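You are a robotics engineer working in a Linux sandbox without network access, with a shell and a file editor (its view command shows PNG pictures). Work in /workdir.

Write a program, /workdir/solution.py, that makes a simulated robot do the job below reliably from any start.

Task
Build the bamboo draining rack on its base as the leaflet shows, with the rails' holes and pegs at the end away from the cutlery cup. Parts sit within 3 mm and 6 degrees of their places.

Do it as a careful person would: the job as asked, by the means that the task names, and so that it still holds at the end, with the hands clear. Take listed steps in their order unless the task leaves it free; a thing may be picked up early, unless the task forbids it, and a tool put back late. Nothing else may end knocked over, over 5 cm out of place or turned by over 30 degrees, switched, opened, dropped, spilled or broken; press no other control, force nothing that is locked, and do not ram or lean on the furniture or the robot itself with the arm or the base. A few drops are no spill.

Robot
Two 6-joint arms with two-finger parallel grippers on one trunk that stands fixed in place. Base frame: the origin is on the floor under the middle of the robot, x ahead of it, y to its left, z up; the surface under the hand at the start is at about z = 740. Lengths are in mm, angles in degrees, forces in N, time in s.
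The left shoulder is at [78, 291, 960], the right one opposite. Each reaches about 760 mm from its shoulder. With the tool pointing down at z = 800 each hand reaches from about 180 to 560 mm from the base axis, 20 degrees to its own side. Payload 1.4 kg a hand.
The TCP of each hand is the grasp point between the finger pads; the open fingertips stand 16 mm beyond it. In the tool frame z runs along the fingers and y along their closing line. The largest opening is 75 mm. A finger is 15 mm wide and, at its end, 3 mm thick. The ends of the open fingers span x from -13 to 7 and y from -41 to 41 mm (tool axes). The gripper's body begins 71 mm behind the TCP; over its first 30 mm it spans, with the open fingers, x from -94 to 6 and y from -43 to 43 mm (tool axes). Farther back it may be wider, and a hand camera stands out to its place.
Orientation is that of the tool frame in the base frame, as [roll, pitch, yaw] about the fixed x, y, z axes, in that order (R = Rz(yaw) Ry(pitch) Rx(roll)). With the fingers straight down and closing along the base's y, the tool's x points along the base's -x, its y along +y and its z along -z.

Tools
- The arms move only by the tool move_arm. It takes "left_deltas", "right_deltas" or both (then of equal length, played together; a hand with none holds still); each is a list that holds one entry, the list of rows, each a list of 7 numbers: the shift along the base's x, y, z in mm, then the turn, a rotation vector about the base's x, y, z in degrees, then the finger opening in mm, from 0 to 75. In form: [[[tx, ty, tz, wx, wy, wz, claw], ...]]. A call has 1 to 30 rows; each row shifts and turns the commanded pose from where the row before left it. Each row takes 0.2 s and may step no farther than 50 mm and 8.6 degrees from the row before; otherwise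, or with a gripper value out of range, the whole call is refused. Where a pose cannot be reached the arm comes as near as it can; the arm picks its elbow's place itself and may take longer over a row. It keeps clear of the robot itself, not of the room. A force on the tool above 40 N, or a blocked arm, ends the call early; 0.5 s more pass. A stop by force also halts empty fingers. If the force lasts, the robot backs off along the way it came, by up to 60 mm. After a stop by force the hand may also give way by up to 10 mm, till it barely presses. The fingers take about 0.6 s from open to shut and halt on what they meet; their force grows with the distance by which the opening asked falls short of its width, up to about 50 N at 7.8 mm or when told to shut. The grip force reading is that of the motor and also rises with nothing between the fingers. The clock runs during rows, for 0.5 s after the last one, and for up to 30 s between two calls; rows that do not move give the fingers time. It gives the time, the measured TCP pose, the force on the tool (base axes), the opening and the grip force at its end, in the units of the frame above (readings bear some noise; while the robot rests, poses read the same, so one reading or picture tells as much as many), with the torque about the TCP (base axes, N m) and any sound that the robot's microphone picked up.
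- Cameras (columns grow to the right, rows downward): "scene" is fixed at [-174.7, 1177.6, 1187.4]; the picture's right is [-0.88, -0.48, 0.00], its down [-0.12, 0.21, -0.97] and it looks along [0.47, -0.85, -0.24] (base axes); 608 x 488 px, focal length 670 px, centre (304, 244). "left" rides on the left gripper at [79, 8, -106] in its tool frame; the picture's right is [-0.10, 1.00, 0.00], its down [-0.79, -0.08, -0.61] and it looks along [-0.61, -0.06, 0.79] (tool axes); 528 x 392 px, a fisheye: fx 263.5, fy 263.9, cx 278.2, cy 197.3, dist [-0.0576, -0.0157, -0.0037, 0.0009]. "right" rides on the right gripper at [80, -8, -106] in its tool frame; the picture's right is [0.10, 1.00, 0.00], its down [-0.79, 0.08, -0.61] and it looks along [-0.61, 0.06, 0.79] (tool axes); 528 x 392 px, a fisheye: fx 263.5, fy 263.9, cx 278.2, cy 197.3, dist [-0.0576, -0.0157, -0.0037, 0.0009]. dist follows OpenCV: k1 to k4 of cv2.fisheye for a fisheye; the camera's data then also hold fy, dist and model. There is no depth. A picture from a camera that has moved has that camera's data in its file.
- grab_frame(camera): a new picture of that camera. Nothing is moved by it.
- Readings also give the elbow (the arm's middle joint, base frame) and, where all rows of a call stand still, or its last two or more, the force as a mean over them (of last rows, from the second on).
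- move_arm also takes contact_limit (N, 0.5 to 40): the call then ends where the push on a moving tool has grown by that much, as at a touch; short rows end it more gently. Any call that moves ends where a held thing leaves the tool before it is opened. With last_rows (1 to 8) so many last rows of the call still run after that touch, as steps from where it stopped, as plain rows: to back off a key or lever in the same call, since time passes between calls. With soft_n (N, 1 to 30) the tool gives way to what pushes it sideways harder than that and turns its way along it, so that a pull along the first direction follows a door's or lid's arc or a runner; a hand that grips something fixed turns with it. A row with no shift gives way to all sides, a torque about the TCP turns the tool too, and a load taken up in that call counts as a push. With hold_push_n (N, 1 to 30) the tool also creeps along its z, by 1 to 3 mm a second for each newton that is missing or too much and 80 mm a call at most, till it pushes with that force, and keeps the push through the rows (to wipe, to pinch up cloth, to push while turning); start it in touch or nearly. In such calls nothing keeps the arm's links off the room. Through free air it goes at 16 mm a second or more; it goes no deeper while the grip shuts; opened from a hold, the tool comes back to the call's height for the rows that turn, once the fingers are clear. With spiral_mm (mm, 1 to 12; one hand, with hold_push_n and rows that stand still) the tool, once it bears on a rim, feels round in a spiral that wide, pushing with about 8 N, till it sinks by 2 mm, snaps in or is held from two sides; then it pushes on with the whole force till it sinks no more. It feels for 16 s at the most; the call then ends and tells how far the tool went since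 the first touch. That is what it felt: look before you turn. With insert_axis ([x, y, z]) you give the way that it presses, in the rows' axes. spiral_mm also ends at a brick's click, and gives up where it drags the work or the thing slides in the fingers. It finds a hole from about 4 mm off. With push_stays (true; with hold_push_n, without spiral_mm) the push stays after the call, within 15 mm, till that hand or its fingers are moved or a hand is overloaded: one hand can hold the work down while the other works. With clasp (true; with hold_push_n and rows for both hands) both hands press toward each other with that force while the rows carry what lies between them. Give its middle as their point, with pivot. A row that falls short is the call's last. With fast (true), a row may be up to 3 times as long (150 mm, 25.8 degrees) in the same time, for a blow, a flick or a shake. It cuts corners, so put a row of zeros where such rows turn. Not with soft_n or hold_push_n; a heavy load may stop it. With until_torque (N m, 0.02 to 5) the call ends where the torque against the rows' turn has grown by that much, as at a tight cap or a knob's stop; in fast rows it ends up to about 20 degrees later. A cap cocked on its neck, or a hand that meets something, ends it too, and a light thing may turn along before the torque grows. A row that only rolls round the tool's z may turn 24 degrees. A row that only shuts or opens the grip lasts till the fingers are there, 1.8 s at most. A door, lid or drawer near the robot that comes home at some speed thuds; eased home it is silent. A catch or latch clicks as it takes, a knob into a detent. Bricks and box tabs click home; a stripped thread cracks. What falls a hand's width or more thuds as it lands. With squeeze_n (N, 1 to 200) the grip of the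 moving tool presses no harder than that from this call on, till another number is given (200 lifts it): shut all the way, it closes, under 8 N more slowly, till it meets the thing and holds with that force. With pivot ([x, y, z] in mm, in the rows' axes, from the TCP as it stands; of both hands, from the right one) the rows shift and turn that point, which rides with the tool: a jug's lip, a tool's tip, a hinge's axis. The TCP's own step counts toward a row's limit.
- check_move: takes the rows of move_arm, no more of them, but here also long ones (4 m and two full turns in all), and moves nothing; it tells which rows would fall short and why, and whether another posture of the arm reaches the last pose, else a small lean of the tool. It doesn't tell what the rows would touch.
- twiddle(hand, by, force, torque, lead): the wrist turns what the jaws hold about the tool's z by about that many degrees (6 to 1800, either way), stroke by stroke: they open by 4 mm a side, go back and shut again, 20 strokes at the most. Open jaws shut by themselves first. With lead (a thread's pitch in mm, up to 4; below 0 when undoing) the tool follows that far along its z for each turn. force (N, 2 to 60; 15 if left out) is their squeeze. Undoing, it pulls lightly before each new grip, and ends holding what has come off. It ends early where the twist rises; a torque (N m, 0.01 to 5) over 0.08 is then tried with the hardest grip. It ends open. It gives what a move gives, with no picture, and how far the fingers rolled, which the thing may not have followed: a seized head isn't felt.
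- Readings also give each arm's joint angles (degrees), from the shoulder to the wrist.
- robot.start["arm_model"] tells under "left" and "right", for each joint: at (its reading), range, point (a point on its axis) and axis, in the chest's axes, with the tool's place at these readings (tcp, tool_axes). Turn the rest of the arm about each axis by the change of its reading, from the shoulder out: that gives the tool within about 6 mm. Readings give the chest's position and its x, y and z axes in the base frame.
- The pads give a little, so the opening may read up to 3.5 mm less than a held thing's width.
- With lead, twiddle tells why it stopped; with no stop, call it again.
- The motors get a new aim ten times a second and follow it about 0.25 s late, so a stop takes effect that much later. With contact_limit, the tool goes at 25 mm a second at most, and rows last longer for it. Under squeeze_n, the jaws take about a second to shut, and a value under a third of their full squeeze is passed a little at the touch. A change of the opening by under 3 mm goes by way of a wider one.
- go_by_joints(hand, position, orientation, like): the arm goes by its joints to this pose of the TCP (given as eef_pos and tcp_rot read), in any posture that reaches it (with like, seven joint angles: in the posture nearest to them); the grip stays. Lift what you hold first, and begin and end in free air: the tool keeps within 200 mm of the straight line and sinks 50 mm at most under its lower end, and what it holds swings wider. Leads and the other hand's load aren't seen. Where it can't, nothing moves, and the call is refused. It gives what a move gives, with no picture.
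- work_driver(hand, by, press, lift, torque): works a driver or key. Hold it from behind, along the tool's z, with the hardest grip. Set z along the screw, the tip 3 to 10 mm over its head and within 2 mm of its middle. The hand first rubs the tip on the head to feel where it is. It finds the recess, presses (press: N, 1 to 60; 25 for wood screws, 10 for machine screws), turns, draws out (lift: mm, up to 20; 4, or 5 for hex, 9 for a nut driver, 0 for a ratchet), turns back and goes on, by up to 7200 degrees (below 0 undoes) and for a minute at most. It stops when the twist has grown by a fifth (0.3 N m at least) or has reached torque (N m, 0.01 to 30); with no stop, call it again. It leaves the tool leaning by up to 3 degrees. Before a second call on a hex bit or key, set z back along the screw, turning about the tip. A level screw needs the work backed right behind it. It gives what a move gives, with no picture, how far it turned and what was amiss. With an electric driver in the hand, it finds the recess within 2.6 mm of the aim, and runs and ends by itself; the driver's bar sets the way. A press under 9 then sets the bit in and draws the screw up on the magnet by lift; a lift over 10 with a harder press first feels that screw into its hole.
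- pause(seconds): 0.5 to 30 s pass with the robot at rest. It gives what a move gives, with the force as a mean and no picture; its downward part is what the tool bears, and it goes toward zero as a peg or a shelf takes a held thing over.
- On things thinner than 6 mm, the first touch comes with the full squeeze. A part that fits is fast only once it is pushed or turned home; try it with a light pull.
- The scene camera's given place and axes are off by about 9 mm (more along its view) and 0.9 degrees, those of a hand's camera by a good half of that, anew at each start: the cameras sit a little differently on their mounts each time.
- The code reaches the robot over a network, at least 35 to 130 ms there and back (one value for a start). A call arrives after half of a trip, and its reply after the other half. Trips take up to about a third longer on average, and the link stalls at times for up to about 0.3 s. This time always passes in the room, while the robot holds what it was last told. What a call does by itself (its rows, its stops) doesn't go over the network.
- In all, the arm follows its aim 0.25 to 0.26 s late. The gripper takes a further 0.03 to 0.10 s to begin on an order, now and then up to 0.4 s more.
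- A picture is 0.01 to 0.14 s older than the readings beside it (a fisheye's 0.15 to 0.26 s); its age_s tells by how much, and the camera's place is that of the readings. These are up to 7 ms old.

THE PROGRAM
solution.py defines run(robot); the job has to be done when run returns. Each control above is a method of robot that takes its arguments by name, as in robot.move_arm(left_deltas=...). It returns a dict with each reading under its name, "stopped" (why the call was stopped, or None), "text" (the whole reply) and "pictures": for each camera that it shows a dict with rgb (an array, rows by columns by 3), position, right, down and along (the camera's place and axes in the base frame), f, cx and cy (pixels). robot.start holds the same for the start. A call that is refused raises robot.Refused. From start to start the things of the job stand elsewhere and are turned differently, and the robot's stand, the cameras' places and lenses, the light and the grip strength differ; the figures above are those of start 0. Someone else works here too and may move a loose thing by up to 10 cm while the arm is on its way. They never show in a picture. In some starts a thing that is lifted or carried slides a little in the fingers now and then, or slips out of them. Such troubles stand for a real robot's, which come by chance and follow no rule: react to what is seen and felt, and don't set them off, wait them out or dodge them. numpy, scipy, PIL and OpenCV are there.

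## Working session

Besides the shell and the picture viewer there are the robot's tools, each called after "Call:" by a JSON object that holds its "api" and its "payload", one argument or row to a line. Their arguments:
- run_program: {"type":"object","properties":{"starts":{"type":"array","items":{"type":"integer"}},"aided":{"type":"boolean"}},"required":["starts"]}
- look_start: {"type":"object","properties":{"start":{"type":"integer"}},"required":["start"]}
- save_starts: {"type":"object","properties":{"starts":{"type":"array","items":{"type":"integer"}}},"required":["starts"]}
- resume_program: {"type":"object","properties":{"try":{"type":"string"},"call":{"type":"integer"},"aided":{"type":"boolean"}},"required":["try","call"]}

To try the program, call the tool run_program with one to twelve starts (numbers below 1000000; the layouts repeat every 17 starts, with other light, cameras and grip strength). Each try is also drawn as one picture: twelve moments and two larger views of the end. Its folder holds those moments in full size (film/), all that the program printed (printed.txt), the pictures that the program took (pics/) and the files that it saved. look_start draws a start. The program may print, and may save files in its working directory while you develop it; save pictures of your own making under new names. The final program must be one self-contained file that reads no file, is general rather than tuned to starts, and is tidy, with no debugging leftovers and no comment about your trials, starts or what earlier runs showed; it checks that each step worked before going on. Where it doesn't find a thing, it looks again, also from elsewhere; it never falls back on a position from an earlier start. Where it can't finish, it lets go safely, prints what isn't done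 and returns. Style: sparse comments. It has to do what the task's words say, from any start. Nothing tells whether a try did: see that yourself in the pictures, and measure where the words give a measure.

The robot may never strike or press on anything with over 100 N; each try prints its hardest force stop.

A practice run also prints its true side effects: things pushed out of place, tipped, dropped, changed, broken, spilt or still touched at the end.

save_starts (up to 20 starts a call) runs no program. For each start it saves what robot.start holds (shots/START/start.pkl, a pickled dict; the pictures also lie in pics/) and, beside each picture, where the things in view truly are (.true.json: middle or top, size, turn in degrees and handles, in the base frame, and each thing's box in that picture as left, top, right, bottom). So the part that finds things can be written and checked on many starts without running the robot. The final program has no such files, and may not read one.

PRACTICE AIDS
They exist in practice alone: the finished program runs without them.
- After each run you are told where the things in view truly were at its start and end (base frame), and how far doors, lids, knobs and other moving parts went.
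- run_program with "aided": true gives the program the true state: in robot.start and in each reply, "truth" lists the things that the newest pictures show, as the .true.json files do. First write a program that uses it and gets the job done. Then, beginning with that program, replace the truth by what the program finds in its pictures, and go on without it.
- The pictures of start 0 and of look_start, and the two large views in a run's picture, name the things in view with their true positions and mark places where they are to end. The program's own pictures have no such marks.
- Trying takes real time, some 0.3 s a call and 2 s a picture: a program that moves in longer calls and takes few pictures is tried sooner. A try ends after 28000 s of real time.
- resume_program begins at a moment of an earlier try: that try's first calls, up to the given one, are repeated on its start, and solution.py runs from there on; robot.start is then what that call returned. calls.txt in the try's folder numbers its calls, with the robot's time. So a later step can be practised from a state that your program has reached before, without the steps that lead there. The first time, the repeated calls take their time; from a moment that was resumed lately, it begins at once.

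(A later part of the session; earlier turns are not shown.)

```bash
cd /workdir && sed -n 900,1320p solution.py
```

```text
            for reach in (6, 16, 36):
                if view.fit < GOOD_FIT or blur > reach / 3:
                    yield reach, stayed, False
            if view.fit < GOOD_FIT and self.placed:
                yield 24, (self.frame @ find_base([view], self.frame), spread(8, 8, 0.01, 0.01, 0.01, 3)), True

        best = camera, doubt, *stayed
        for reach, (base.T, base.doubt), moved in cases():
            view.T, view.doubt = camera, doubt
            matches = align([view, base], [view], wanted, bodies, reach)
            (found, expected), (own, shown) = agreement(matches), agreement(matches, base)
            jump = offset(view.T, camera)
            fit = (found - 0.2 * jump @ np.linalg.solve(doubt, jump)) / expected
            proven = own > GOOD_FIT * shown + 20 and 5 < np.linalg.norm(offset(base.T, stayed[0])) < 130
            if fit > max(view.fit + 0.02, FAIR_FIT) and (proven or not moved):
                view.fit, best = fit, (view.T, view.doubt, base.T, base.doubt)
            view.T = camera
        view.T, view.doubt, base.T, base.doubt = best
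        gain = self.doubt @ J.T @ np.linalg.inv(doubt)
        self.errors += gain @ offset(view.T, camera)
        self.doubt -= gain @ (doubt - view.doubt) @ gain.T
        self.placed |= view.fit > 0

    def play(self, path, claw=None, rest=0):
        """Go through these true joint angles, aiming past each by the stiction; set the claw halfway."""
        aims, before = [self.aim], self.joints()
        for q in path:
            way = np.clip((q - before) / 0.04, -1, 1)
            aim = fk(self.hand, q - self.skew(q - self.errors[12:18], way) + way * STICTION)
            last, n = aims[-1], int(stride(aims[-1], aim)) + 1
            aims += [nudged(last, offset(aim, last) * (k + 1) / n) for k in range(n)]
            before = q
        aims += [aims[-1]] * rest
        claws = [self.claw] * max(0, len(aims) // 2 - 1)
        self.claw = self.claw if claw is None else float(claw)
        rows = [[*map(float, offset(b, a).round(5)), opening]
                for a, b, opening in zip(aims, aims[1:], claws + [self.claw] * len(aims))]
        for k in range(0, len(rows), 30):
            reply = self.robot.move_arm(**{self.hand + "_deltas": [rows[k:k + 30]]})
            stop = reply["stopped"] or "out of reach" * ("out of reach" in reply["text"])
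            if stop:
                break
        self.aim, self.stopped = (reading(reply, self.hand), True) if stop else (aims[-1], self.stopped)
        self.read(reply)
        if self.held and self.claw == 0 and not self.holds():
            raise Trouble("the %s slipped out of the %s hand" % (self.held.kind, self.hand))
        if stop:
            raise Trouble("the %s arm was stopped: %s" % (self.hand, stop))

    def holds(self):
        return max(self.grasp.width - 6, 0.25) < self.width < self.grasp.width + 6

    def read(self, reply):
        q = ik(self.hand, reading(reply, self.hand))
        q = np.delete(reply[self.hand + "_joint angles"], 2) if q is None else q
        keep = np.exp(-np.linalg.norm(q - self.q) / 25.0 - 0.02)
        self.errors[LOCAL] *= keep
        self.doubt[LOCAL] *= keep
        self.doubt[:, LOCAL] *= keep
        self.doubt[LOCAL, LOCAL] += (1 - keep ** 2) * np.diag(UNSURE[LOCAL] ** 2)
        aimed = ik(self.hand, self.aim)
        self.lean = np.zeros(6) if aimed is None else np.tanh(2.5 * (aimed - q) / STICTION)
        self.q, self.width = q, reply[self.hand + "_gripper_width"]

    def follow(self, path, speed=0.8, claw=None, rest=1):
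        """Run along a path of joint angles, starting and ending gently."""
        path = np.array(path)
        poses = [fk(self.hand, q) for q in path]
        steps = np.maximum(list(map(stride, poses, poses[1:])), np.abs(np.diff(path, axis=0)).max(1) / 9)
        way = np.r_[0, np.cumsum(steps + 1e-9)]
        n = int(way[-1] / speed) + 3
        pace = np.minimum(np.minimum(np.arange(n) + 1.0, n - np.arange(n) - 0.5), 2.2)
        marks = np.cumsum(pace) / pace.sum() * way[-1]
        self.play(np.array([np.interp(marks, way, joint) for joint in path.T]).T, claw, rest)

    def line(self, *poses):
        """Joint angles along straight lines from here through these poses."""
        poses = [self.tcp(), *poses]
        path = [self.solve(nudged(A, offset(B, A) * t)) for A, B in zip(poses, poses[1:])
                for t in np.linspace(0, 1, 3 + int(4 * stride(A, B)))[1:]]
        return [self.joints()] + [q for q in path if q is not None]

    def trim(self, T, share=0.3):
        """Put a share of what the hand is off T down to a drift of its aim; after a stop, all of it."""
        left = offset(fk(self.hand, self.joints()), inv(self.stand()) @ T)
        self.aim = nudged(self.aim, left if self.stopped else share * np.clip(left, -4, 4))
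        expected, self.stopped = self.stopped, np.linalg.norm(left[:3]) > 20
        if self.stopped and not expected:
            raise Trouble("the %s arm didn't get to its place" % self.hand)

    def reach(self, *poses, close=np.inf, speed=0.2):
        """Go through these poses in free air, and then to the last one again while the hand isn't close to it."""
        for patience in (1, 1.3, 1.6, 2):
            self.follow(self.line(*poses), speed)
            poses = poses[-1:]
            self.trim(poses[-1])
            if self.miss(poses[-1]) < close * patience:
                break

    def miss(self, T):
        return np.linalg.norm(offset(T, self.tcp()))


# ---------------------------------------------------------------- places and grasps

class Place:
    """Where a part belongs in the base's frame, how far it goes in, into what, and from how high."""

    def __init__(self, name, kind, T, depth, on="base", over=20):
        self.name, self.kind, self.T, self.depth, self.on, self.rise = name, kind, T, depth, on, depth + over


RAILS = (("far", 42), ("near", -42))
PLACES = [
    *(Place(side + " end piece", "end piece", pose((0, 125 * SIDE[side], FLOOR + 22.5)), 12) for side in HANDS),
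    *(Place(side + " rail", "rail", pose((x, 0, FLOOR + 41), rz(-90)), 20, "end piece") for side, x in RAILS),
    *(Place("%s peg %d" % (side, k + 1), "peg", pose((x, 90 - 45 * k, FLOOR + 81.5)), 18, side + " rail")
      for side, x in RAILS for k in range(3)),
    Place("cup", "cup", pose((0, -68, FLOOR + 42.5), rz(90)), 10, over=62),
    Place("divider", "divider", pose((0, -68, FLOOR + 56)), 82, "cup"),
]
TOLERANCE = np.array([2.8, 2.8, 2.8, 5, 5, 5])
TWINS = {kind: [pose(R=rz(a)) for a in range(0, 360, {"rail": 360, "peg": 15}.get(kind, 180))] for kind in SHAPES}

# The turn that takes y to the closing line, the width, the opening before, the points held,
# how far the fingertips pass them, and a cost.
PINCHES = {
    "end piece": [(rx(0), 12, 32, [(x, 0, z) for x in (0, -20, 20) for z in (10, 3, -5)], (8,), 0),
                  (rx(90), 45, 65, [(x, 0, 0) for x in (0, -20, 20, -61, 61)], (3.5,), 3),
                  (rz(90), 62.4, OPEN, [(0, 0, z) for z in (17, 20, 24, 28)], (0, 3.5), 4),
                  (rz(90), 17.2, 37.2, [(x, 0, z) for x in (-61.4, 61.4) for z in (17, 24, 28)], (0, 3.5), 6)],
    "rail": [*((rz(a), 20, 40, [(x, 0, 0) for x in (0, -22, 22, -45, 45, -68, 68)], (8,), 0) for a in (0, 180)),
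             *((rz(a), 20, 27, [(x, 0, 0) for x in (0, -45, 45)], (-4,), 12) for a in (0, 180)),
             *((rx(a), 32, 52, [(x, 0, 0) for x in (-22, 22, 45, -68, 68)], (7,), 3) for a in (90, -90))],
    "peg": [(rx(0), 12, 32, [(0, 0, 27), (0, 0, -27)], (9,), 0),
            (rx(0), 12, 32, [(0, 0, z) for z in (0, 27, -27)], (0, 4), 4)],
    "cup": [(rx(0), 52, 72, [(x, 0, z) for x in (0, -18, 18) for z in (29, 0, -25)], (8,), 0),
            (rz(90), 2.3, 22.3, [(-33.9, 0, 32), (33.9, 0, 32)], (8,), 4),
            (rz(90), 69.6, OPEN, [(0, 0, z) for z in (0, -20, 20)], (-6,), 22)],
    "divider": [(rx(0), 3, 23, [(0, 0, z) for z in (42, 0, -30)], (7,), 0),
                (rz(90), 45, 65, [(0, 0, z) for z in (0, -25, 25)], (1,), 4)],
}
PAD = np.array([(x, 0, 16 - a) for a in np.arange(1, 30) for x in np.arange(5.5, -6.1 - 0.884 * a, -1)])


class Grasp:
    """A pose of the tool in a part's frame."""

    def __init__(self, T, width, opening, cost=0.0, leeway=2.0):
        self.T, self.width, self.opening, self.cost, self.leeway = T, width, opening, cost, leeway


def grasps(kind):
    part, found = Body(kind, SHAPES[kind], np.eye(4)), []
    for turn, width, opening, points, depths, cost in PINCHES[kind]:
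        for point, beyond, tilt in itertools.product(points, depths, range(-180, 180, 10)):
            T = pose(point, turn @ ry(180 - tilt)) @ pose((0, 0, beyond - 16))
            area = (part.shape.distance(apply(T, PAD + (0, width / 2 - 0.8, 0))) < 0).sum()
            if area >= 22 and gap(gripper(T, width + 8), [part], 2) > 1.2:
                leeway = min(1 + area / 150, 2.5 if opening > width + 10 else 1.7)
                found.append(Grasp(T, width, opening, cost + 0.05 * np.linalg.norm(point) + 150 / area, leeway))
    return sorted(found, key=lambda grasp: grasp.cost)


def heights(shape, T, seat):
    """How far the corners of a part at T are above their places."""
    corners = box(*np.c_[shape.lo, shape.hi].ravel())
    return (apply(T, corners) - apply(seat, corners))[:, 2]


def upward(T):
    """The steepest way along the fingers' pads."""
    return unit((0, 0, 1) - T[2, 1] * T[:3, 1])


def hover(T, part):
    """The pose above T in which the fingers are clear of the part."""
    top = apply(part.T, part.shape.points)[:, 2].max()
    return shifted(T, upward(T) * np.clip(top + 32 - T[2, 3], 30, 70))


def strain(arm, q):
    """The cost of a posture that is near the joints' limits or stretched out."""
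    room = arm.slack(q)
    if room < 3:
        return np.inf
    return 0.4 * max(0, 12 - room) + 0.2 * max(0, 50 - q[2]) + ((q[4] - 90) / 50) ** 2 + (q[5] / 120) ** 2


# ---------------------------------------------------------------- moving about and looking

LOOKOUTS = {"left": ((-40, 40), (-40, 230), (-20, 400)),
            "right": ((-40, -60), (-80, -240), (-70, -430), (100, -440), (140, -300))}
PLAY = np.array([1.8, 1.8, 0, 0, 0, 0.6])
MARGINS = np.array([18, 46])
SWEEP = np.array([1, 1, 1, 0.6, 0.6, 0.4])


class Cell:
    """Both arms and what they know of the table."""

    def __init__(self, robot):
        self.arms = [Arm(robot, hand) for hand in HANDS]
        self.fixtures = [Body(kind, shape, np.eye(4)) for kind, shape in FIXTURES.items()]
        *self.marks, self.leaflet = self.fixtures
        self.base, self.parts, self.lost, self.busy = self.marks[0], [], [], self.arms[0]
        self.base.doubt = spread(3, 3, 0.01, 0.01, 0.01, 1)
        self.setbacks = Trouble, robot.Refused, ValueError, cv2.error

    def other(self, arm):
        return self.arms[arm is self.arms[0]]

    def obstacles(self, arm, *but):
        return [b for b in self.fixtures + self.parts if b not in but] + [Body("stand", STAND, arm.stand())]

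    def clearance(self, arm, q, obstacles, enough):
        *hand, upper, fore, wrist = arm.bodies(q, max(arm.width, arm.claw))
        if arm.held:
            hand.append(Body("load", arm.held.shape, hand[2].T @ arm.grip))
        return gap(hand + [fore, wrist], obstacles, gap([upper], hand[2:], enough))

    def route(self, arm, goal):
        """A path of joint angles to the goal that keeps off everything known, or None."""
        other, start, rng = self.other(arm), arm.joints(), np.random.default_rng(0)
        theirs = other.bodies(other.joints(), other.width)
        obstacles = self.obstacles(arm, arm.held) + theirs

        def room(q):
            return np.array([self.clearance(arm, q, obstacles, MARGINS[0] + 2),
                             gap(arm.bodies(q, arm.width), theirs, MARGINS[1] + 2)])

        def lifted(q, z, inward):
            T = fk(arm.hand, q)
            T[:2, 3] += inward * (arm.shoulder[:2, 3] - T[:2, 3])
            above = ik(arm.hand, raised(T, max(0, z - T[2, 3])))
            return above if arm.slack(above) > 1 else q

        def candidates():
            for z, inward in [(0, 0), *itertools.product(range(860, 1080, 35), (0, 0.12, 0.25, -0.15))]:
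                yield [lifted(q, z, inward) for q in (start, goal)]
            for _ in range(300):
                if least > 3:
                    tries = detour + rng.normal(size=(2, 6)) * rng.choice((0, 3, 10), (2, 1))
                    yield [q if arm.slack(q) > 1 else before for q, before in zip(tries, detour)]

        least, detour, best, ends = np.inf, None, None, (room(start), room(goal))
        for vias in candidates():
            corners = [start, *vias, goal]
            path = np.vstack([np.linspace(a, b, 2 + int(np.abs((b - a) * SWEEP).max() / 2))
                              for a, b in zip(corners, corners[1:])])
            way = np.r_[0, np.cumsum(np.abs(np.diff(path, axis=0)).max(1))][:, None]
            wanted, lack = np.minimum(MARGINS, np.minimum(ends[0] + way, ends[1] + way[-1] - way) - 2), 0
            for k in rng.permutation(len(path)):
                lack = max(lack, *(wanted[k] - room(path[k])))
                if lack >= least:
                    break
            else:
                least, detour, best = lack, vias, path
                if lack == 0:
                    break
        return best if least < 8 else None

    def travel(self, arm, T, claw=None):
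        goal = arm.solve(T)
        path = None if arm.slack(goal) < 0 else self.route(arm, goal)
        if path is None:
            raise Trouble("no free way for the %s arm" % arm.hand)
        arm.follow(path, 0.6 if arm.held else 0.85, claw)
        arm.trim(T, 0.15)

    def park(self, arm):
        s = SIDE[arm.hand]
        T = arm.stand() @ tool((290, 390 * s, 985), 20 * s)
        if stride(arm.tcp(), T) > 1:
            self.travel(arm, T)

    def snap(self, arm):
        view, other = arm.picture(), self.other(arm)
        view.free = view.without(gripper(arm.tcp(), arm.width)[:3] + other.bodies(other.joints(), other.width))
        return view

    def look(self, arm):
        """Take a picture, and correct the arm and the base with all on it by it."""
        before = self.base.T
        self.base.doubt = self.base.doubt + spread(0.15, 0.15, 0, 0, 0, 0.04)
        self.carry()
        for _ in range(2):
            view = self.snap(arm)
            view.balance()
            arm.learn(view, self.base, self.marks, self.fixtures + self.parts)
            if view.fit:
                break
        for part in self.parts:
            if part.place:
                part.T = self.base.T @ inv(before) @ part.T
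        self.carry()
        return view

    def carry(self):
        for arm in self.arms:
            if arm.held:
                arm.held.T = arm.tcp() @ arm.grip

    def find_grip(self, arm, views):
        """Measure how the part sits in the fingers; a slide shows well only in a second view."""
        part, tcp, fits = arm.held, views[0].T @ inv(arm.mount()), []
        J = block_diag(tcp[:3, :3], tcp[:3, :3])
        J[:3, 3:] = tcp[:3, :3] @ np.radians(np.cross(np.eye(3), arm.grip[:3, 3])).T
        cases = [(shifted(tcp @ arm.grip, -drop * upward(tcp)), size, reach)
                 for drop, size, reach in ((0, 1, 5), (0, 4, 10), (7, 4, 10), (4, 8, 24))]
        for part.T, size, reach in cases + [(tcp @ arm.grip @ slide, 6, 10) for slide in slides(part.kind)]:
            part.doubt = J @ spread(size, 0.3, size, 0.5, size, 0.5) @ J.T
            matches = align([part], views, [part], self.fixtures + self.parts, reach, 0.05)
            fit = sum(found / (expected + 10) for found, expected in (agreement([m]) for m in matches))
            fits.append((fit - 0.03 * np.sqrt(size), part.T))
        part.T = max(fits, key=lambda fit: fit[0])[1]
        arm.grip = inv(tcp) @ part.T

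    def confirm(self, part, views, size):
        """Fit the part again, up to some times size from where it was. Is it there?"""
        before, best = part.T, (0, part.T)
        for slide in [np.eye(4)] + slides(part.kind) * (size > 2):
            part.T = before @ slide
            if part.place:
                seat = self.base.T @ part.place.T
                part.T = nudged(seat, np.clip(offset(part.T, seat), -PLAY, PLAY))
                part.doubt = spread(*(0.5 * size * PLAY + 0.05))
            else:
                settle(part, size)
            score = merit(part, views, self.fixtures + self.parts, 3 + 3 * size, 0.33)
            if score > 1.05 * best[0]:
                best = score, part.T
        part.T = best[1]
        return best[0] > 0

    def vantage(self, arm, point, distance, heading, slant, shunned=()):
        """A free pose from which the camera has the point well in view, or None."""
        for yaw, tilt, more in sorted(itertools.product((0, -20, 20, -45, 45, -80, 80), range(-20, 61, 10), (0, 60)),
                                      key=lambda a: abs(a[0]) + abs(a[1] - slant) + a[2] / 2):
            back = (distance + more) * np.array([0.31, 0, -0.95]) + (-80, 0, 106)
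            T = tool(point, heading + yaw, tilt) @ pose(back)
            q = arm.solve(T)
            if (arm.slack(q) > 4 and self.clearance(arm, q, self.obstacles(arm, arm.held), 30) >= 30
                    and gap(arm.bodies(q, 0), shunned, MARGINS[1]) >= MARGINS[1]):
                return T
        return None

    def post_watch(self, arm):
        """Set the other hand to look at this one's part from the side. Which arms see it then?"""
        other, tcp = self.other(arm), arm.tcp()
        across = tcp[:2, 1] * np.sign(tcp[:2, 1] @ (1, SIDE[arm.hand]))
        postures = [q for q in (arm.solve(raised(tcp, z)) for z in (-60, 0, 30)) if q is not None]
        shunned = [body for q in postures for body in arm.bodies(q, OPEN)]
        T = self.vantage(other, (tcp @ arm.grip)[:3, 3], 280, bearing(across), 30, shunned)
        try:
            if T is not None:
                self.travel(other, T, 0)
                return [arm, other]
        except Trouble:
            self.park(other)
        return [arm]

    def find_rack(self):
        """Find the base in both cameras and calibrate the arms on it."""
        for arm in self.arms:
            arm.find_mount(arm.picture())
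        T = find_base([self.snap(arm) for arm in self.arms], np.eye(4))
        for arm in self.arms:
            arm.frame = inv(T)

    def find_leaflet(self, views):
        """Narrow the room that is kept free for the leaflet down to where it stands."""
        best = GOOD_FIT
        for y in range(-75, 100, 30):
            body = Body("leaflet", LEAFLET, pose((270, y, 0)), spread(20, 20, 0.1, 0.1, 0.1, 6))
            found, expected = agreement(align([body], views, [body], self.marks + [body], 24))
            if found > best * expected:
                best, self.leaflet.shape, self.leaflet.T = found / expected, LEAFLET, shifted(body.T, (-6, 0, 0))

    def use(self, arm):
        self.busy = arm
        self.park(self.other(arm))

    def visit(self, arm, spots, distance=310):
        """Views of these spots, each given by x, y and a turn of the camera."""
        views = []
        for x, y, turn in spots:
            heading = 0.6 * bearing((x, y) - (arm.stand() @ arm.shoulder)[:2, 3]) + turn
            T = self.vantage(arm, (x, y, FLOOR), distance, heading, -8)
            if T is not None:
                self.use(arm)
                self.travel(arm, T, 0)
                if not arm.placed:
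                    arm.frame = inv(find_base([self.snap(arm)], arm.frame))
                views.append(self.look(arm))
        return [view for view in views if view.fit]

    def survey(self, turn=0):
        """Views of the whole table; with a turn, from other sides and behind the rack too."""
        views = []
        for arm in self.arms:
            behind = [(110, 130 * SIDE[arm.hand])] * bool(turn)
            views += self.visit(arm, [(*spot, turn) for spot in (*LOOKOUTS[arm.hand], *behind)])
        return views

    def inspect(self, x, y, turn):
        """Views of one spot from several sides."""
        arms = sorted(self.arms, key=lambda arm: arm is not self.busy)
        return [view for arm in arms for view in self.visit(arm, [(x, y, turn - 40), (x, y, turn + 40)], 290)]

    def missing(self, kind):
        return sum(place.kind == kind for place in PLACES) - sum(part.kind == kind for part in self.parts)

    def open_places(self):
        return [place for place in PLACES if not any(part.place is place for part in self.parts)]

    def lose(self, part):
        self.parts.remove(part)
        self.lost.append(part)

    def examine(self, place, views):
```

```bash
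cd /workdir && sed -n 1320,1701p solution.py
```

```text
    def examine(self, place, views):
        """Take up the part that is at this place, if there is one, as fitted if it sits home."""
        seat = self.seat(place)
        part = Body(place.kind, SHAPES[place.kind], seat, spread(0.8, 0.8, 3, 1.5, 1.5, 0.5))
        if merit(part, views, self.fixtures + self.parts + [part], 12, 0.35) <= 0:
            return False
        self.parts.append(part)
        if np.abs(heights(part.shape, part.T, seat)).max() < 4.5 and np.abs(offset(part.T, seat) / TOLERANCE).max() < 1:
            part.place = place
            if place.kind not in HOLDERS:
                self.confirm(part, views, 1)
        return part.place is place

    def take_stock(self, views):
        """Check the parts that these views show, and seek in them all whose place isn't known."""
        if not views:
            raise Trouble("the base wasn't seen")
        safe = [arm.held for arm in self.arms] + [under for part in self.parts if part.place
                                                  for under in self.supports(part.place)]
        for part in [part for part in self.parts if part not in safe]:
            copy = Body(part.kind, part.shape, part.T, spread(1, 1, 0.5, 1, 1, 1))
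            rest = [body for body in self.fixtures + self.parts if body is not part]
            gone = merit(copy, views, rest + [copy], 5, 0.25) <= 0 and copy.shown > 25
            if gone or not part.place and any(np.linalg.norm(offset(part.T, self.seat(place))[:3]) < 8
                                              for place in self.open_places() if place.kind == part.kind):
                self.lose(part)
        for place in self.open_places():
            near = [part for part in self.parts if part.kind == place.kind
                    and np.linalg.norm(offset(part.T, self.seat(place))[:3]) < 25]
            if self.missing(place.kind) and not near and (place.on == "base" or self.supports(place)):
                self.examine(place, views)
        for kind in ("peg", "divider", "rail", "end piece", "cup") * 2:
            for T in HOLDERS.get(kind, ()):
                part = Body(kind, SHAPES[kind], T, spread(1, 1, 0.3, 1, 1, 1))
                if (self.missing(kind) and gap([part], [p for p in self.parts if p.kind == kind], 5) == 5
                        and merit(part, views, self.fixtures + self.parts + [part], 6, 0.3) > 0):
                    self.parts.append(part)
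            hints = [part.T for part in self.lost[-4:] if part.kind == kind]
            while self.missing(kind) and (part := seek(kind, views, self.fixtures + self.parts, hints)):
                self.parts.append(part)

    def seat(self, place):
        """The pose for this place, as the base and the parts under it stand."""
        under = [part.T @ inv(part.place.T) @ place.T for part in self.supports(place)]
        if len(under) < 2:
            return under[0] if under else self.base.T @ place.T
        ends = [apply(part.T, (place.T[0, 3], 0, 18.5)) for part in self.supports(place)]
        along = ends[0] - ends[1]
        return pose(np.mean(ends, 0), rz(bearing(along * np.sign(along @ under[0][:3, 0]))))

    def supports(self, place):
        return [part for part in self.parts if part.place and place.on in (part.kind, part.place.name)]


# ---------------------------------------------------------------- planning

BACK = pose((0, 0, -45))
MEETING_COST, HOPELESS = 13.0, 1000.0
MEETING_SPOTS = [(x, y, z) for x, y in ((330, 0), (420, -60), (420, 60)) for z in (870, 950)]
ATTITUDES = [R for R in Rotation.random(700, random_state=1).as_matrix() if R[2, 2] < 0.2 and R[0, 2] > -0.4]


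class Hold:
    """An arm with a grasp on a part that is at T."""

    def __init__(self, arm, grasp, part, T, cost):
        self.arm, self.grasp, self.part, self.T, self.cost = arm, grasp, part, T, cost


def cheapest(holds):
    return min(filter(None, holds), key=lambda hold: hold.cost, default=None)


class Planner(Cell):
    def __init__(self, robot):
        super().__init__(robot)
        self.grasps = {kind: grasps(kind) for kind in SHAPES}

    def hold(self, arm, grasp, part, rise, *but):
        """The best way to have this grasp on the part and to raise it, or None."""
        ground = [b for b in self.fixtures if b.kind in ("table", "board") or b is self.base and not part.place]
        obstacles, choices, best = self.obstacles(arm, part, *but, *ground), [], None
        for twin in TWINS[part.kind]:
            at = part.T @ twin @ grasp.T
            if at[2, 2] < -0.2 and abs(at[2, 1]) < 0.8 and strain(arm, arm.solve(at)) < np.inf:
                qs = [arm.solve(T) for T in (at, hover(at, part), raised(at, rise))]
                choices.append((max(strain(arm, q) for q in qs) + 4 + 4 * at[2, 2] + grasp.cost / 2, twin, qs))
        for cost, twin, qs in sorted(choices, key=lambda c: c[0]):
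            if cost >= (best.cost if best else np.inf):
                break
            low, high = (arm.bodies(q, grasp.opening) for q in qs[:2])
            fingers = low[:2] + gripper(low[2].T, grasp.width)[:2]
            room = gap(fingers + high[:2], obstacles, gap(low[2:4] + low[5:] + high[2:4], obstacles + ground, 17) - 5)
            if room > (3 if part.place else 1.5) and gap(fingers, ground, 1) > 0.8:
                best = cheapest([best, Hold(arm, grasp, part, part.T @ twin, cost + 36 / room - 3)])
        return best

    def put(self, arm, grasp, place, *but):
        seated = Body(place.kind, SHAPES[place.kind], self.seat(place))
        seated.place = place
        return self.hold(arm, grasp, seated, place.rise, *but)

    def meeting(self, giver, taker):
        """Holds of both arms on the part in the air, or None."""
        part, best = giver.part, (np.inf, None)
        for twin in TWINS[part.kind][::6 if part.kind == "peg" else 1]:
            tools = [giver.grasp.T, twin @ taker.grasp.T]
            hands = [gripper(T, h.grasp.opening) + gripper(T, h.grasp.width)[:2] + gripper(T @ BACK, h.grasp.opening)
                     for T, h in zip(tools, (giver, taker))]
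            if gap(hands[0], hands[1], 9) < 8:
                continue
            choices = []
            for spot, R in itertools.product(MEETING_SPOTS, ATTITUDES):
                T = giver.arm.stand() @ pose(spot, R) @ inv(tools[0])
                qs = [taker.arm.solve(T @ tools[1])]
                if strain(taker.arm, qs[0]) < 3:
                    qs += [taker.arm.solve(T @ tools[1] @ BACK)]
                    qs += [giver.arm.solve(T @ tools[0] @ B) for B in (np.eye(4), BACK)]
                    arms = [taker.arm] * 2 + [giver.arm] * 2
                    choices.append((max(map(strain, arms, qs)) + 0.02 * (spot[2] - 860), T, list(zip(arms, qs))))
            for cost, T, postures in sorted(choices, key=lambda c: c[0])[:60]:
                if cost >= best[0]:
                    break
                bodies = [arm.bodies(q, OPEN) for arm, q in postures]
                if (gap([Body("load", part.shape, T)], self.obstacles(giver.arm, part), 25) >= 25
                        and all(self.clearance(arm, q, self.obstacles(arm, part), 25) >= 25 for arm, q in postures)
                        and gap(bodies[0][2:] + bodies[1][2:], bodies[2][2:], 25) >= 25):
                    best = cost, [Hold(h.arm, h.grasp, part, U, cost) for h, U in ((giver, T), (taker, T @ twin))]
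        return best[1]

    def plan(self, parts, place):
        """The cost, the place, and the holds that take one of the parts there, through any meetings."""
        picks, puts, best = [], [], (HOPELESS, None)
        for grasp, arm in itertools.product(self.grasps[place.kind], self.arms):
            if grasp.cost >= best[0]:
                break
            put = self.put(arm, grasp, place, *parts)
            pick = cheapest(self.hold(arm, grasp, part, 35) for part in parts if put or best[0] > MEETING_COST)
            picks, puts = picks + [pick] * bool(pick), puts + [put] * bool(put)
            cost = pick.cost + put.cost + 2 * (arm is not self.busy) if pick and put else np.inf
            if cost < best[0]:
                best = cost, [pick, put]
        pairs = sorted(itertools.product(picks, puts), key=lambda pair: pair[0].cost + pair[1].cost)
        relays = [[pick, put] for pick, put in pairs if pick.arm is not put.arm][:2000]
        relays += [[pick, Hold(self.other(put.arm), grasp, pick.part, None, grasp.cost), put]
                   for pick, put in pairs[:6] if pick.arm is put.arm for grasp in self.grasps[place.kind][::7]]
        for relay in relays:
            cost, holds = sum(hold.cost for hold in relay) + MEETING_COST * (len(relay) - 1), []
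            for giver, taker in zip(relay, relay[1:]):
                both = cost < best[0] and self.meeting(giver, taker)
                cost, holds = (cost, holds + both) if both else (np.inf, holds)
            if cost < best[0]:
                best = cost, [relay[0], *holds, relay[-1]]
        return best[0], place, best[1]

    def choose(self, parts, places):
        """The plan to carry out next; two parts are shared between two places at the least cost."""
        if len(parts) == len(places) == 2:
            ways = [[self.plan([part], place) for part, place in zip(order, places)] for order in (parts, parts[::-1])]
            plans = min(ways, key=lambda way: way[0][0] + way[1][0])
        else:
            plans = [self.plan(parts, place) for place in places]
        return min(plans, key=lambda plan: plan[0])


# ---------------------------------------------------------------- picking and fitting

SPOTS = plane(-4, 4, -4, 4, 0, 0.25)


def bell(P, width):
    return np.exp(-0.5 * (P * P).sum(-1) / width ** 2)


class Builder(Planner):
    def pick(self, hold):
        arm, part, grasp = hold.arm, hold.part, hold.grasp
        part.T = hold.T
        self.use(arm)
        self.travel(arm, hover(part.T @ grasp.T, part), grasp.opening)
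        if not self.confirm(part, [self.look(arm)], 3):
            self.lose(part)
        if part not in self.parts or np.linalg.norm(offset(part.T, hold.T)) > 14:
            raise Trouble("the %s isn't where it was" % part.kind)
        above = shifted(hover(part.T @ grasp.T, part), -8 * upward(part.T @ grasp.T))
        arm.reach(above, part.T @ grasp.T)
        self.confirm(part, [self.look(arm)], 1)
        if arm.miss(part.T @ grasp.T) > grasp.leeway:
            arm.reach(part.T @ grasp.T, close=grasp.leeway)
        if arm.miss(part.T @ grasp.T) > 2.5 * grasp.leeway:
            raise Trouble("the %s hand doesn't get round the %s" % (arm.hand, part.kind))
        self.seize(hold)
        arm.reach(raised(arm.tcp(), 35))

    def seize(self, hold):
        arm, part, grasp = hold.arm, hold.part, hold.grasp
        slip = offset(inv(arm.tcp()) @ part.T @ grasp.T, np.eye(4)) * (1, 0, 1, 0, 1, 0)
        arm.grasp, arm.grip = grasp, nudged(np.eye(4), slip) @ inv(grasp.T)
        arm.play([], 0, 2)
        if not arm.holds():
            arm.play([], grasp.opening, 2)
            raise Trouble("the %s hand missed the %s" % (arm.hand, part.kind))
        arm.held = part

    def release(self, arm):
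        part, arm.held = arm.held, None
        part.T = arm.tcp() @ arm.grip
        arm.play([arm.joints()] * 2)
        arm.play([], arm.grasp.opening, 2)

    def hand_over(self, giver, taker):
        part, arm = giver.part, taker.arm
        self.travel(giver.arm, giver.T @ inv(giver.arm.grip))
        view = self.look(giver.arm)
        twin = inv(giver.T) @ taker.T
        part.T, giver.arm.grip = part.T @ twin, giver.arm.grip @ twin
        self.travel(arm, part.T @ taker.grasp.T @ BACK, taker.grasp.opening)
        for size, back in ((3, -30), (1.5, 0)):
            self.confirm(part, [self.look(arm), view], size)
            arm.reach(part.T @ taker.grasp.T @ pose((0, 0, back)), part.T @ taker.grasp.T)
        self.seize(taker)
        self.release(giver.arm)
        giver.arm.follow(giver.arm.line(giver.arm.tcp() @ BACK), 0.25)
        self.use(arm)

    def insert(self, hold, place):
        """Lower the part into its place; where it lands on a rim, lift it and try the next likeliest spot."""
        arm, part, level = hold.arm, hold.arm.held, place.depth
        twin = min(TWINS[part.kind], key=lambda T: np.linalg.norm(offset(self.seat(place) @ T, hold.T)))
        arm.grip, foot = arm.grip @ inv(twin), (0, 0, part.shape.lo[2])
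        odds = bell(SPOTS, 1.2)

        def at(z, aside=np.zeros(3)):
            return raised(shifted(self.seat(place), aside), z) @ inv(arm.grip)

        def left():
            return heights(part.shape, arm.tcp() @ arm.grip, self.seat(place))

        def lift(z, aside):
            now = left().mean()
            first = raised(arm.tcp(), z - now) if z > now else at(0.85 * now + 0.15 * z, aside)
            arm.reach(first, at(z, aside), speed=0.15)

        def sight():
            views = [self.look(each) for each in watchers]
            self.find_grip(arm, views)
            for under in self.supports(place):
                self.confirm(under, views, 1)

        self.travel(arm, at(place.rise))
        watchers = self.post_watch(arm)
        sight()
        for attempt in range(14):
            aside = SPOTS.reshape(-1, 3)[ndimage.gaussian_filter(odds, 2).argmax()]
            lift(level + 6, aside)
            if attempt % 3 == 2:
                sight()
            arm.follow(arm.line(at(level + 4, aside), at(level - 8, aside)), 0.05)
            landed = (apply(arm.tcp() @ arm.grip, foot) - apply(self.seat(place), foot)) * (1, 1, 0)
            if left().max() < level - 2.5:
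                arm.follow(arm.line(at(-8, landed / 2)), 0.08 + level / 500)
            else:
                arm.trim(shifted(arm.tcp(), aside - landed))
                odds = odds * (1 - 0.85 * bell(SPOTS - landed, 0.7))
            self.base.doubt = self.base.doubt + spread(0.7, 0.7, 0, 0, 0, 0.2)
            if np.abs(left()).max() < (3.5 if place.depth < 50 else 5):
                break
            level = min(left().max(), place.depth) if left().max() > 0 else place.depth
        else:
            part.refusals += 1
            lift(place.rise, aside)
            raise Trouble("the %s doesn't go in" % place.name)
        self.release(arm)
        arm.follow(arm.line(hover(arm.tcp(), part)), 0.25)
        views = [self.look(each) for each in watchers]
        self.lose(part)
        if not self.examine(place, views):
            raise Trouble("the %s wasn't seen to sit home" % place.name)

    def set_down(self, arm):
        """Put the held part on a free spot of the board."""
        part, grasp = arm.held, Grasp(inv(arm.grip), arm.grasp.width, arm.grasp.opening)
        others, holds = [b for b in self.obstacles(arm, part) if b.kind not in ("table", "board")], []
        for x, y, rest, flip, yaw in itertools.product((-128, -60, 10), range(-300, 301, 75), RESTS[part.kind],
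                                                       FLIPS[:2], range(0, 360, 45)):
            R = rz(yaw) @ rest @ flip
            half = np.abs(R) @ part.shape.half
            there = Body(part.kind, part.shape, pose((x, y, BOARD + half[2] + 4), R))
            if x - half[0] > -170 and abs(y) + half[1] < 370 and gap([there], others, 20) == 20:
                holds.append(self.hold(arm, grasp, there, 35, part))
        hold = cheapest(holds)
        if not hold:
            raise Trouble("there is no room to put the %s down" % part.kind)
        self.use(arm)
        self.travel(arm, raised(hold.T @ grasp.T, 30))
        arm.follow(arm.line(raised(hold.T @ grasp.T, -6)), 0.1)
        self.release(arm)
        arm.follow(arm.line(hover(arm.tcp(), part)), 0.25)

    def step(self):
        """Fit one more part."""
        first, *later = self.open_places()
        places = [first] + [place for place in later if place.kind == first.kind != "peg"]
        for arm, part in [(arm, arm.held) for arm in self.arms if arm.held]:
            for place in (place for place in places if place.kind == part.kind and part.refusals < 2):
                put = self.put(arm, Grasp(inv(arm.grip), arm.grasp.width, arm.grasp.opening), place, part)
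                if put:
                    self.use(arm)
                    return self.insert(put, place)
            self.set_down(arm)
            self.lose(part)
            self.take_stock(self.inspect(*part.T[:2, 3], 0))
        parts = [part for part in self.parts if part.kind == first.kind and not part.place]
        on_base = [part for part in parts if (np.abs(part.T[:2, 3]) < self.base.shape.half[:2]).all()]
        for some in filter(None, (on_base, parts)):
            _, place, holds = self.choose(some, places)
            if holds:
                break
        else:
            raise Trouble("no %s %s" % (first.kind, "can be grasped" if parts else "was found"))
        self.pick(holds[0])
        for giver, taker in zip(holds[1::2], holds[2::2]):
            self.hand_over(giver, taker)
        return self.insert(holds[-1], place)

    def withdraw(self):
        for arm in self.arms:
            if arm.held and not arm.holds():
                part, arm.held = arm.held, None
                if part is not self.other(arm).held:
                    part.T = arm.tcp() @ arm.grip
                    self.lose(part)
        for arm in self.arms:
            if arm.tcp()[2, 3] < 900:
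                arm.reach(raised(arm.tcp(), 30))

    def recover(self, turn):
        """Look about where the trouble was, and everywhere if a part stays missing."""
        x, y = self.busy.tcp()[:2, 3]
        self.withdraw()
        self.base.doubt = self.base.doubt + spread(3, 3, 0, 0, 0, 1)
        views = self.inspect(x, y, turn / 2)
        self.take_stock(views)
        if any(map(self.missing, SHAPES)):
            self.take_stock(views + self.survey(turn))

    def build(self):
        self.find_rack()
        for attempt in range(14):
            try:
                if attempt:
                    self.recover(45 * np.sin(2.4 * attempt))
                else:
                    views = self.survey()
                    self.find_leaflet(views)
                    self.take_stock(views)
                while self.open_places():
                    self.step()
                    if not self.open_places():
                        self.take_stock(self.visit(self.busy, [(0, -30, -30), (0, 30, 30)], 330))
                return
            except self.setbacks as trouble:
                print(trouble)

    def leave(self):
        """Put down what is still held, and take the hands away."""
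        for arm in self.arms * 3:
            try:
                self.withdraw()
                if arm.held:
                    self.set_down(arm)
                self.park(arm)
            except self.setbacks as trouble:
                print(trouble)


def run(robot):
    builder = Builder(robot)
    builder.build()
    builder.leave()
    left = ", ".join(place.name for place in builder.open_places())
    print("not fitted: " + left if left else "the rack is built")
```

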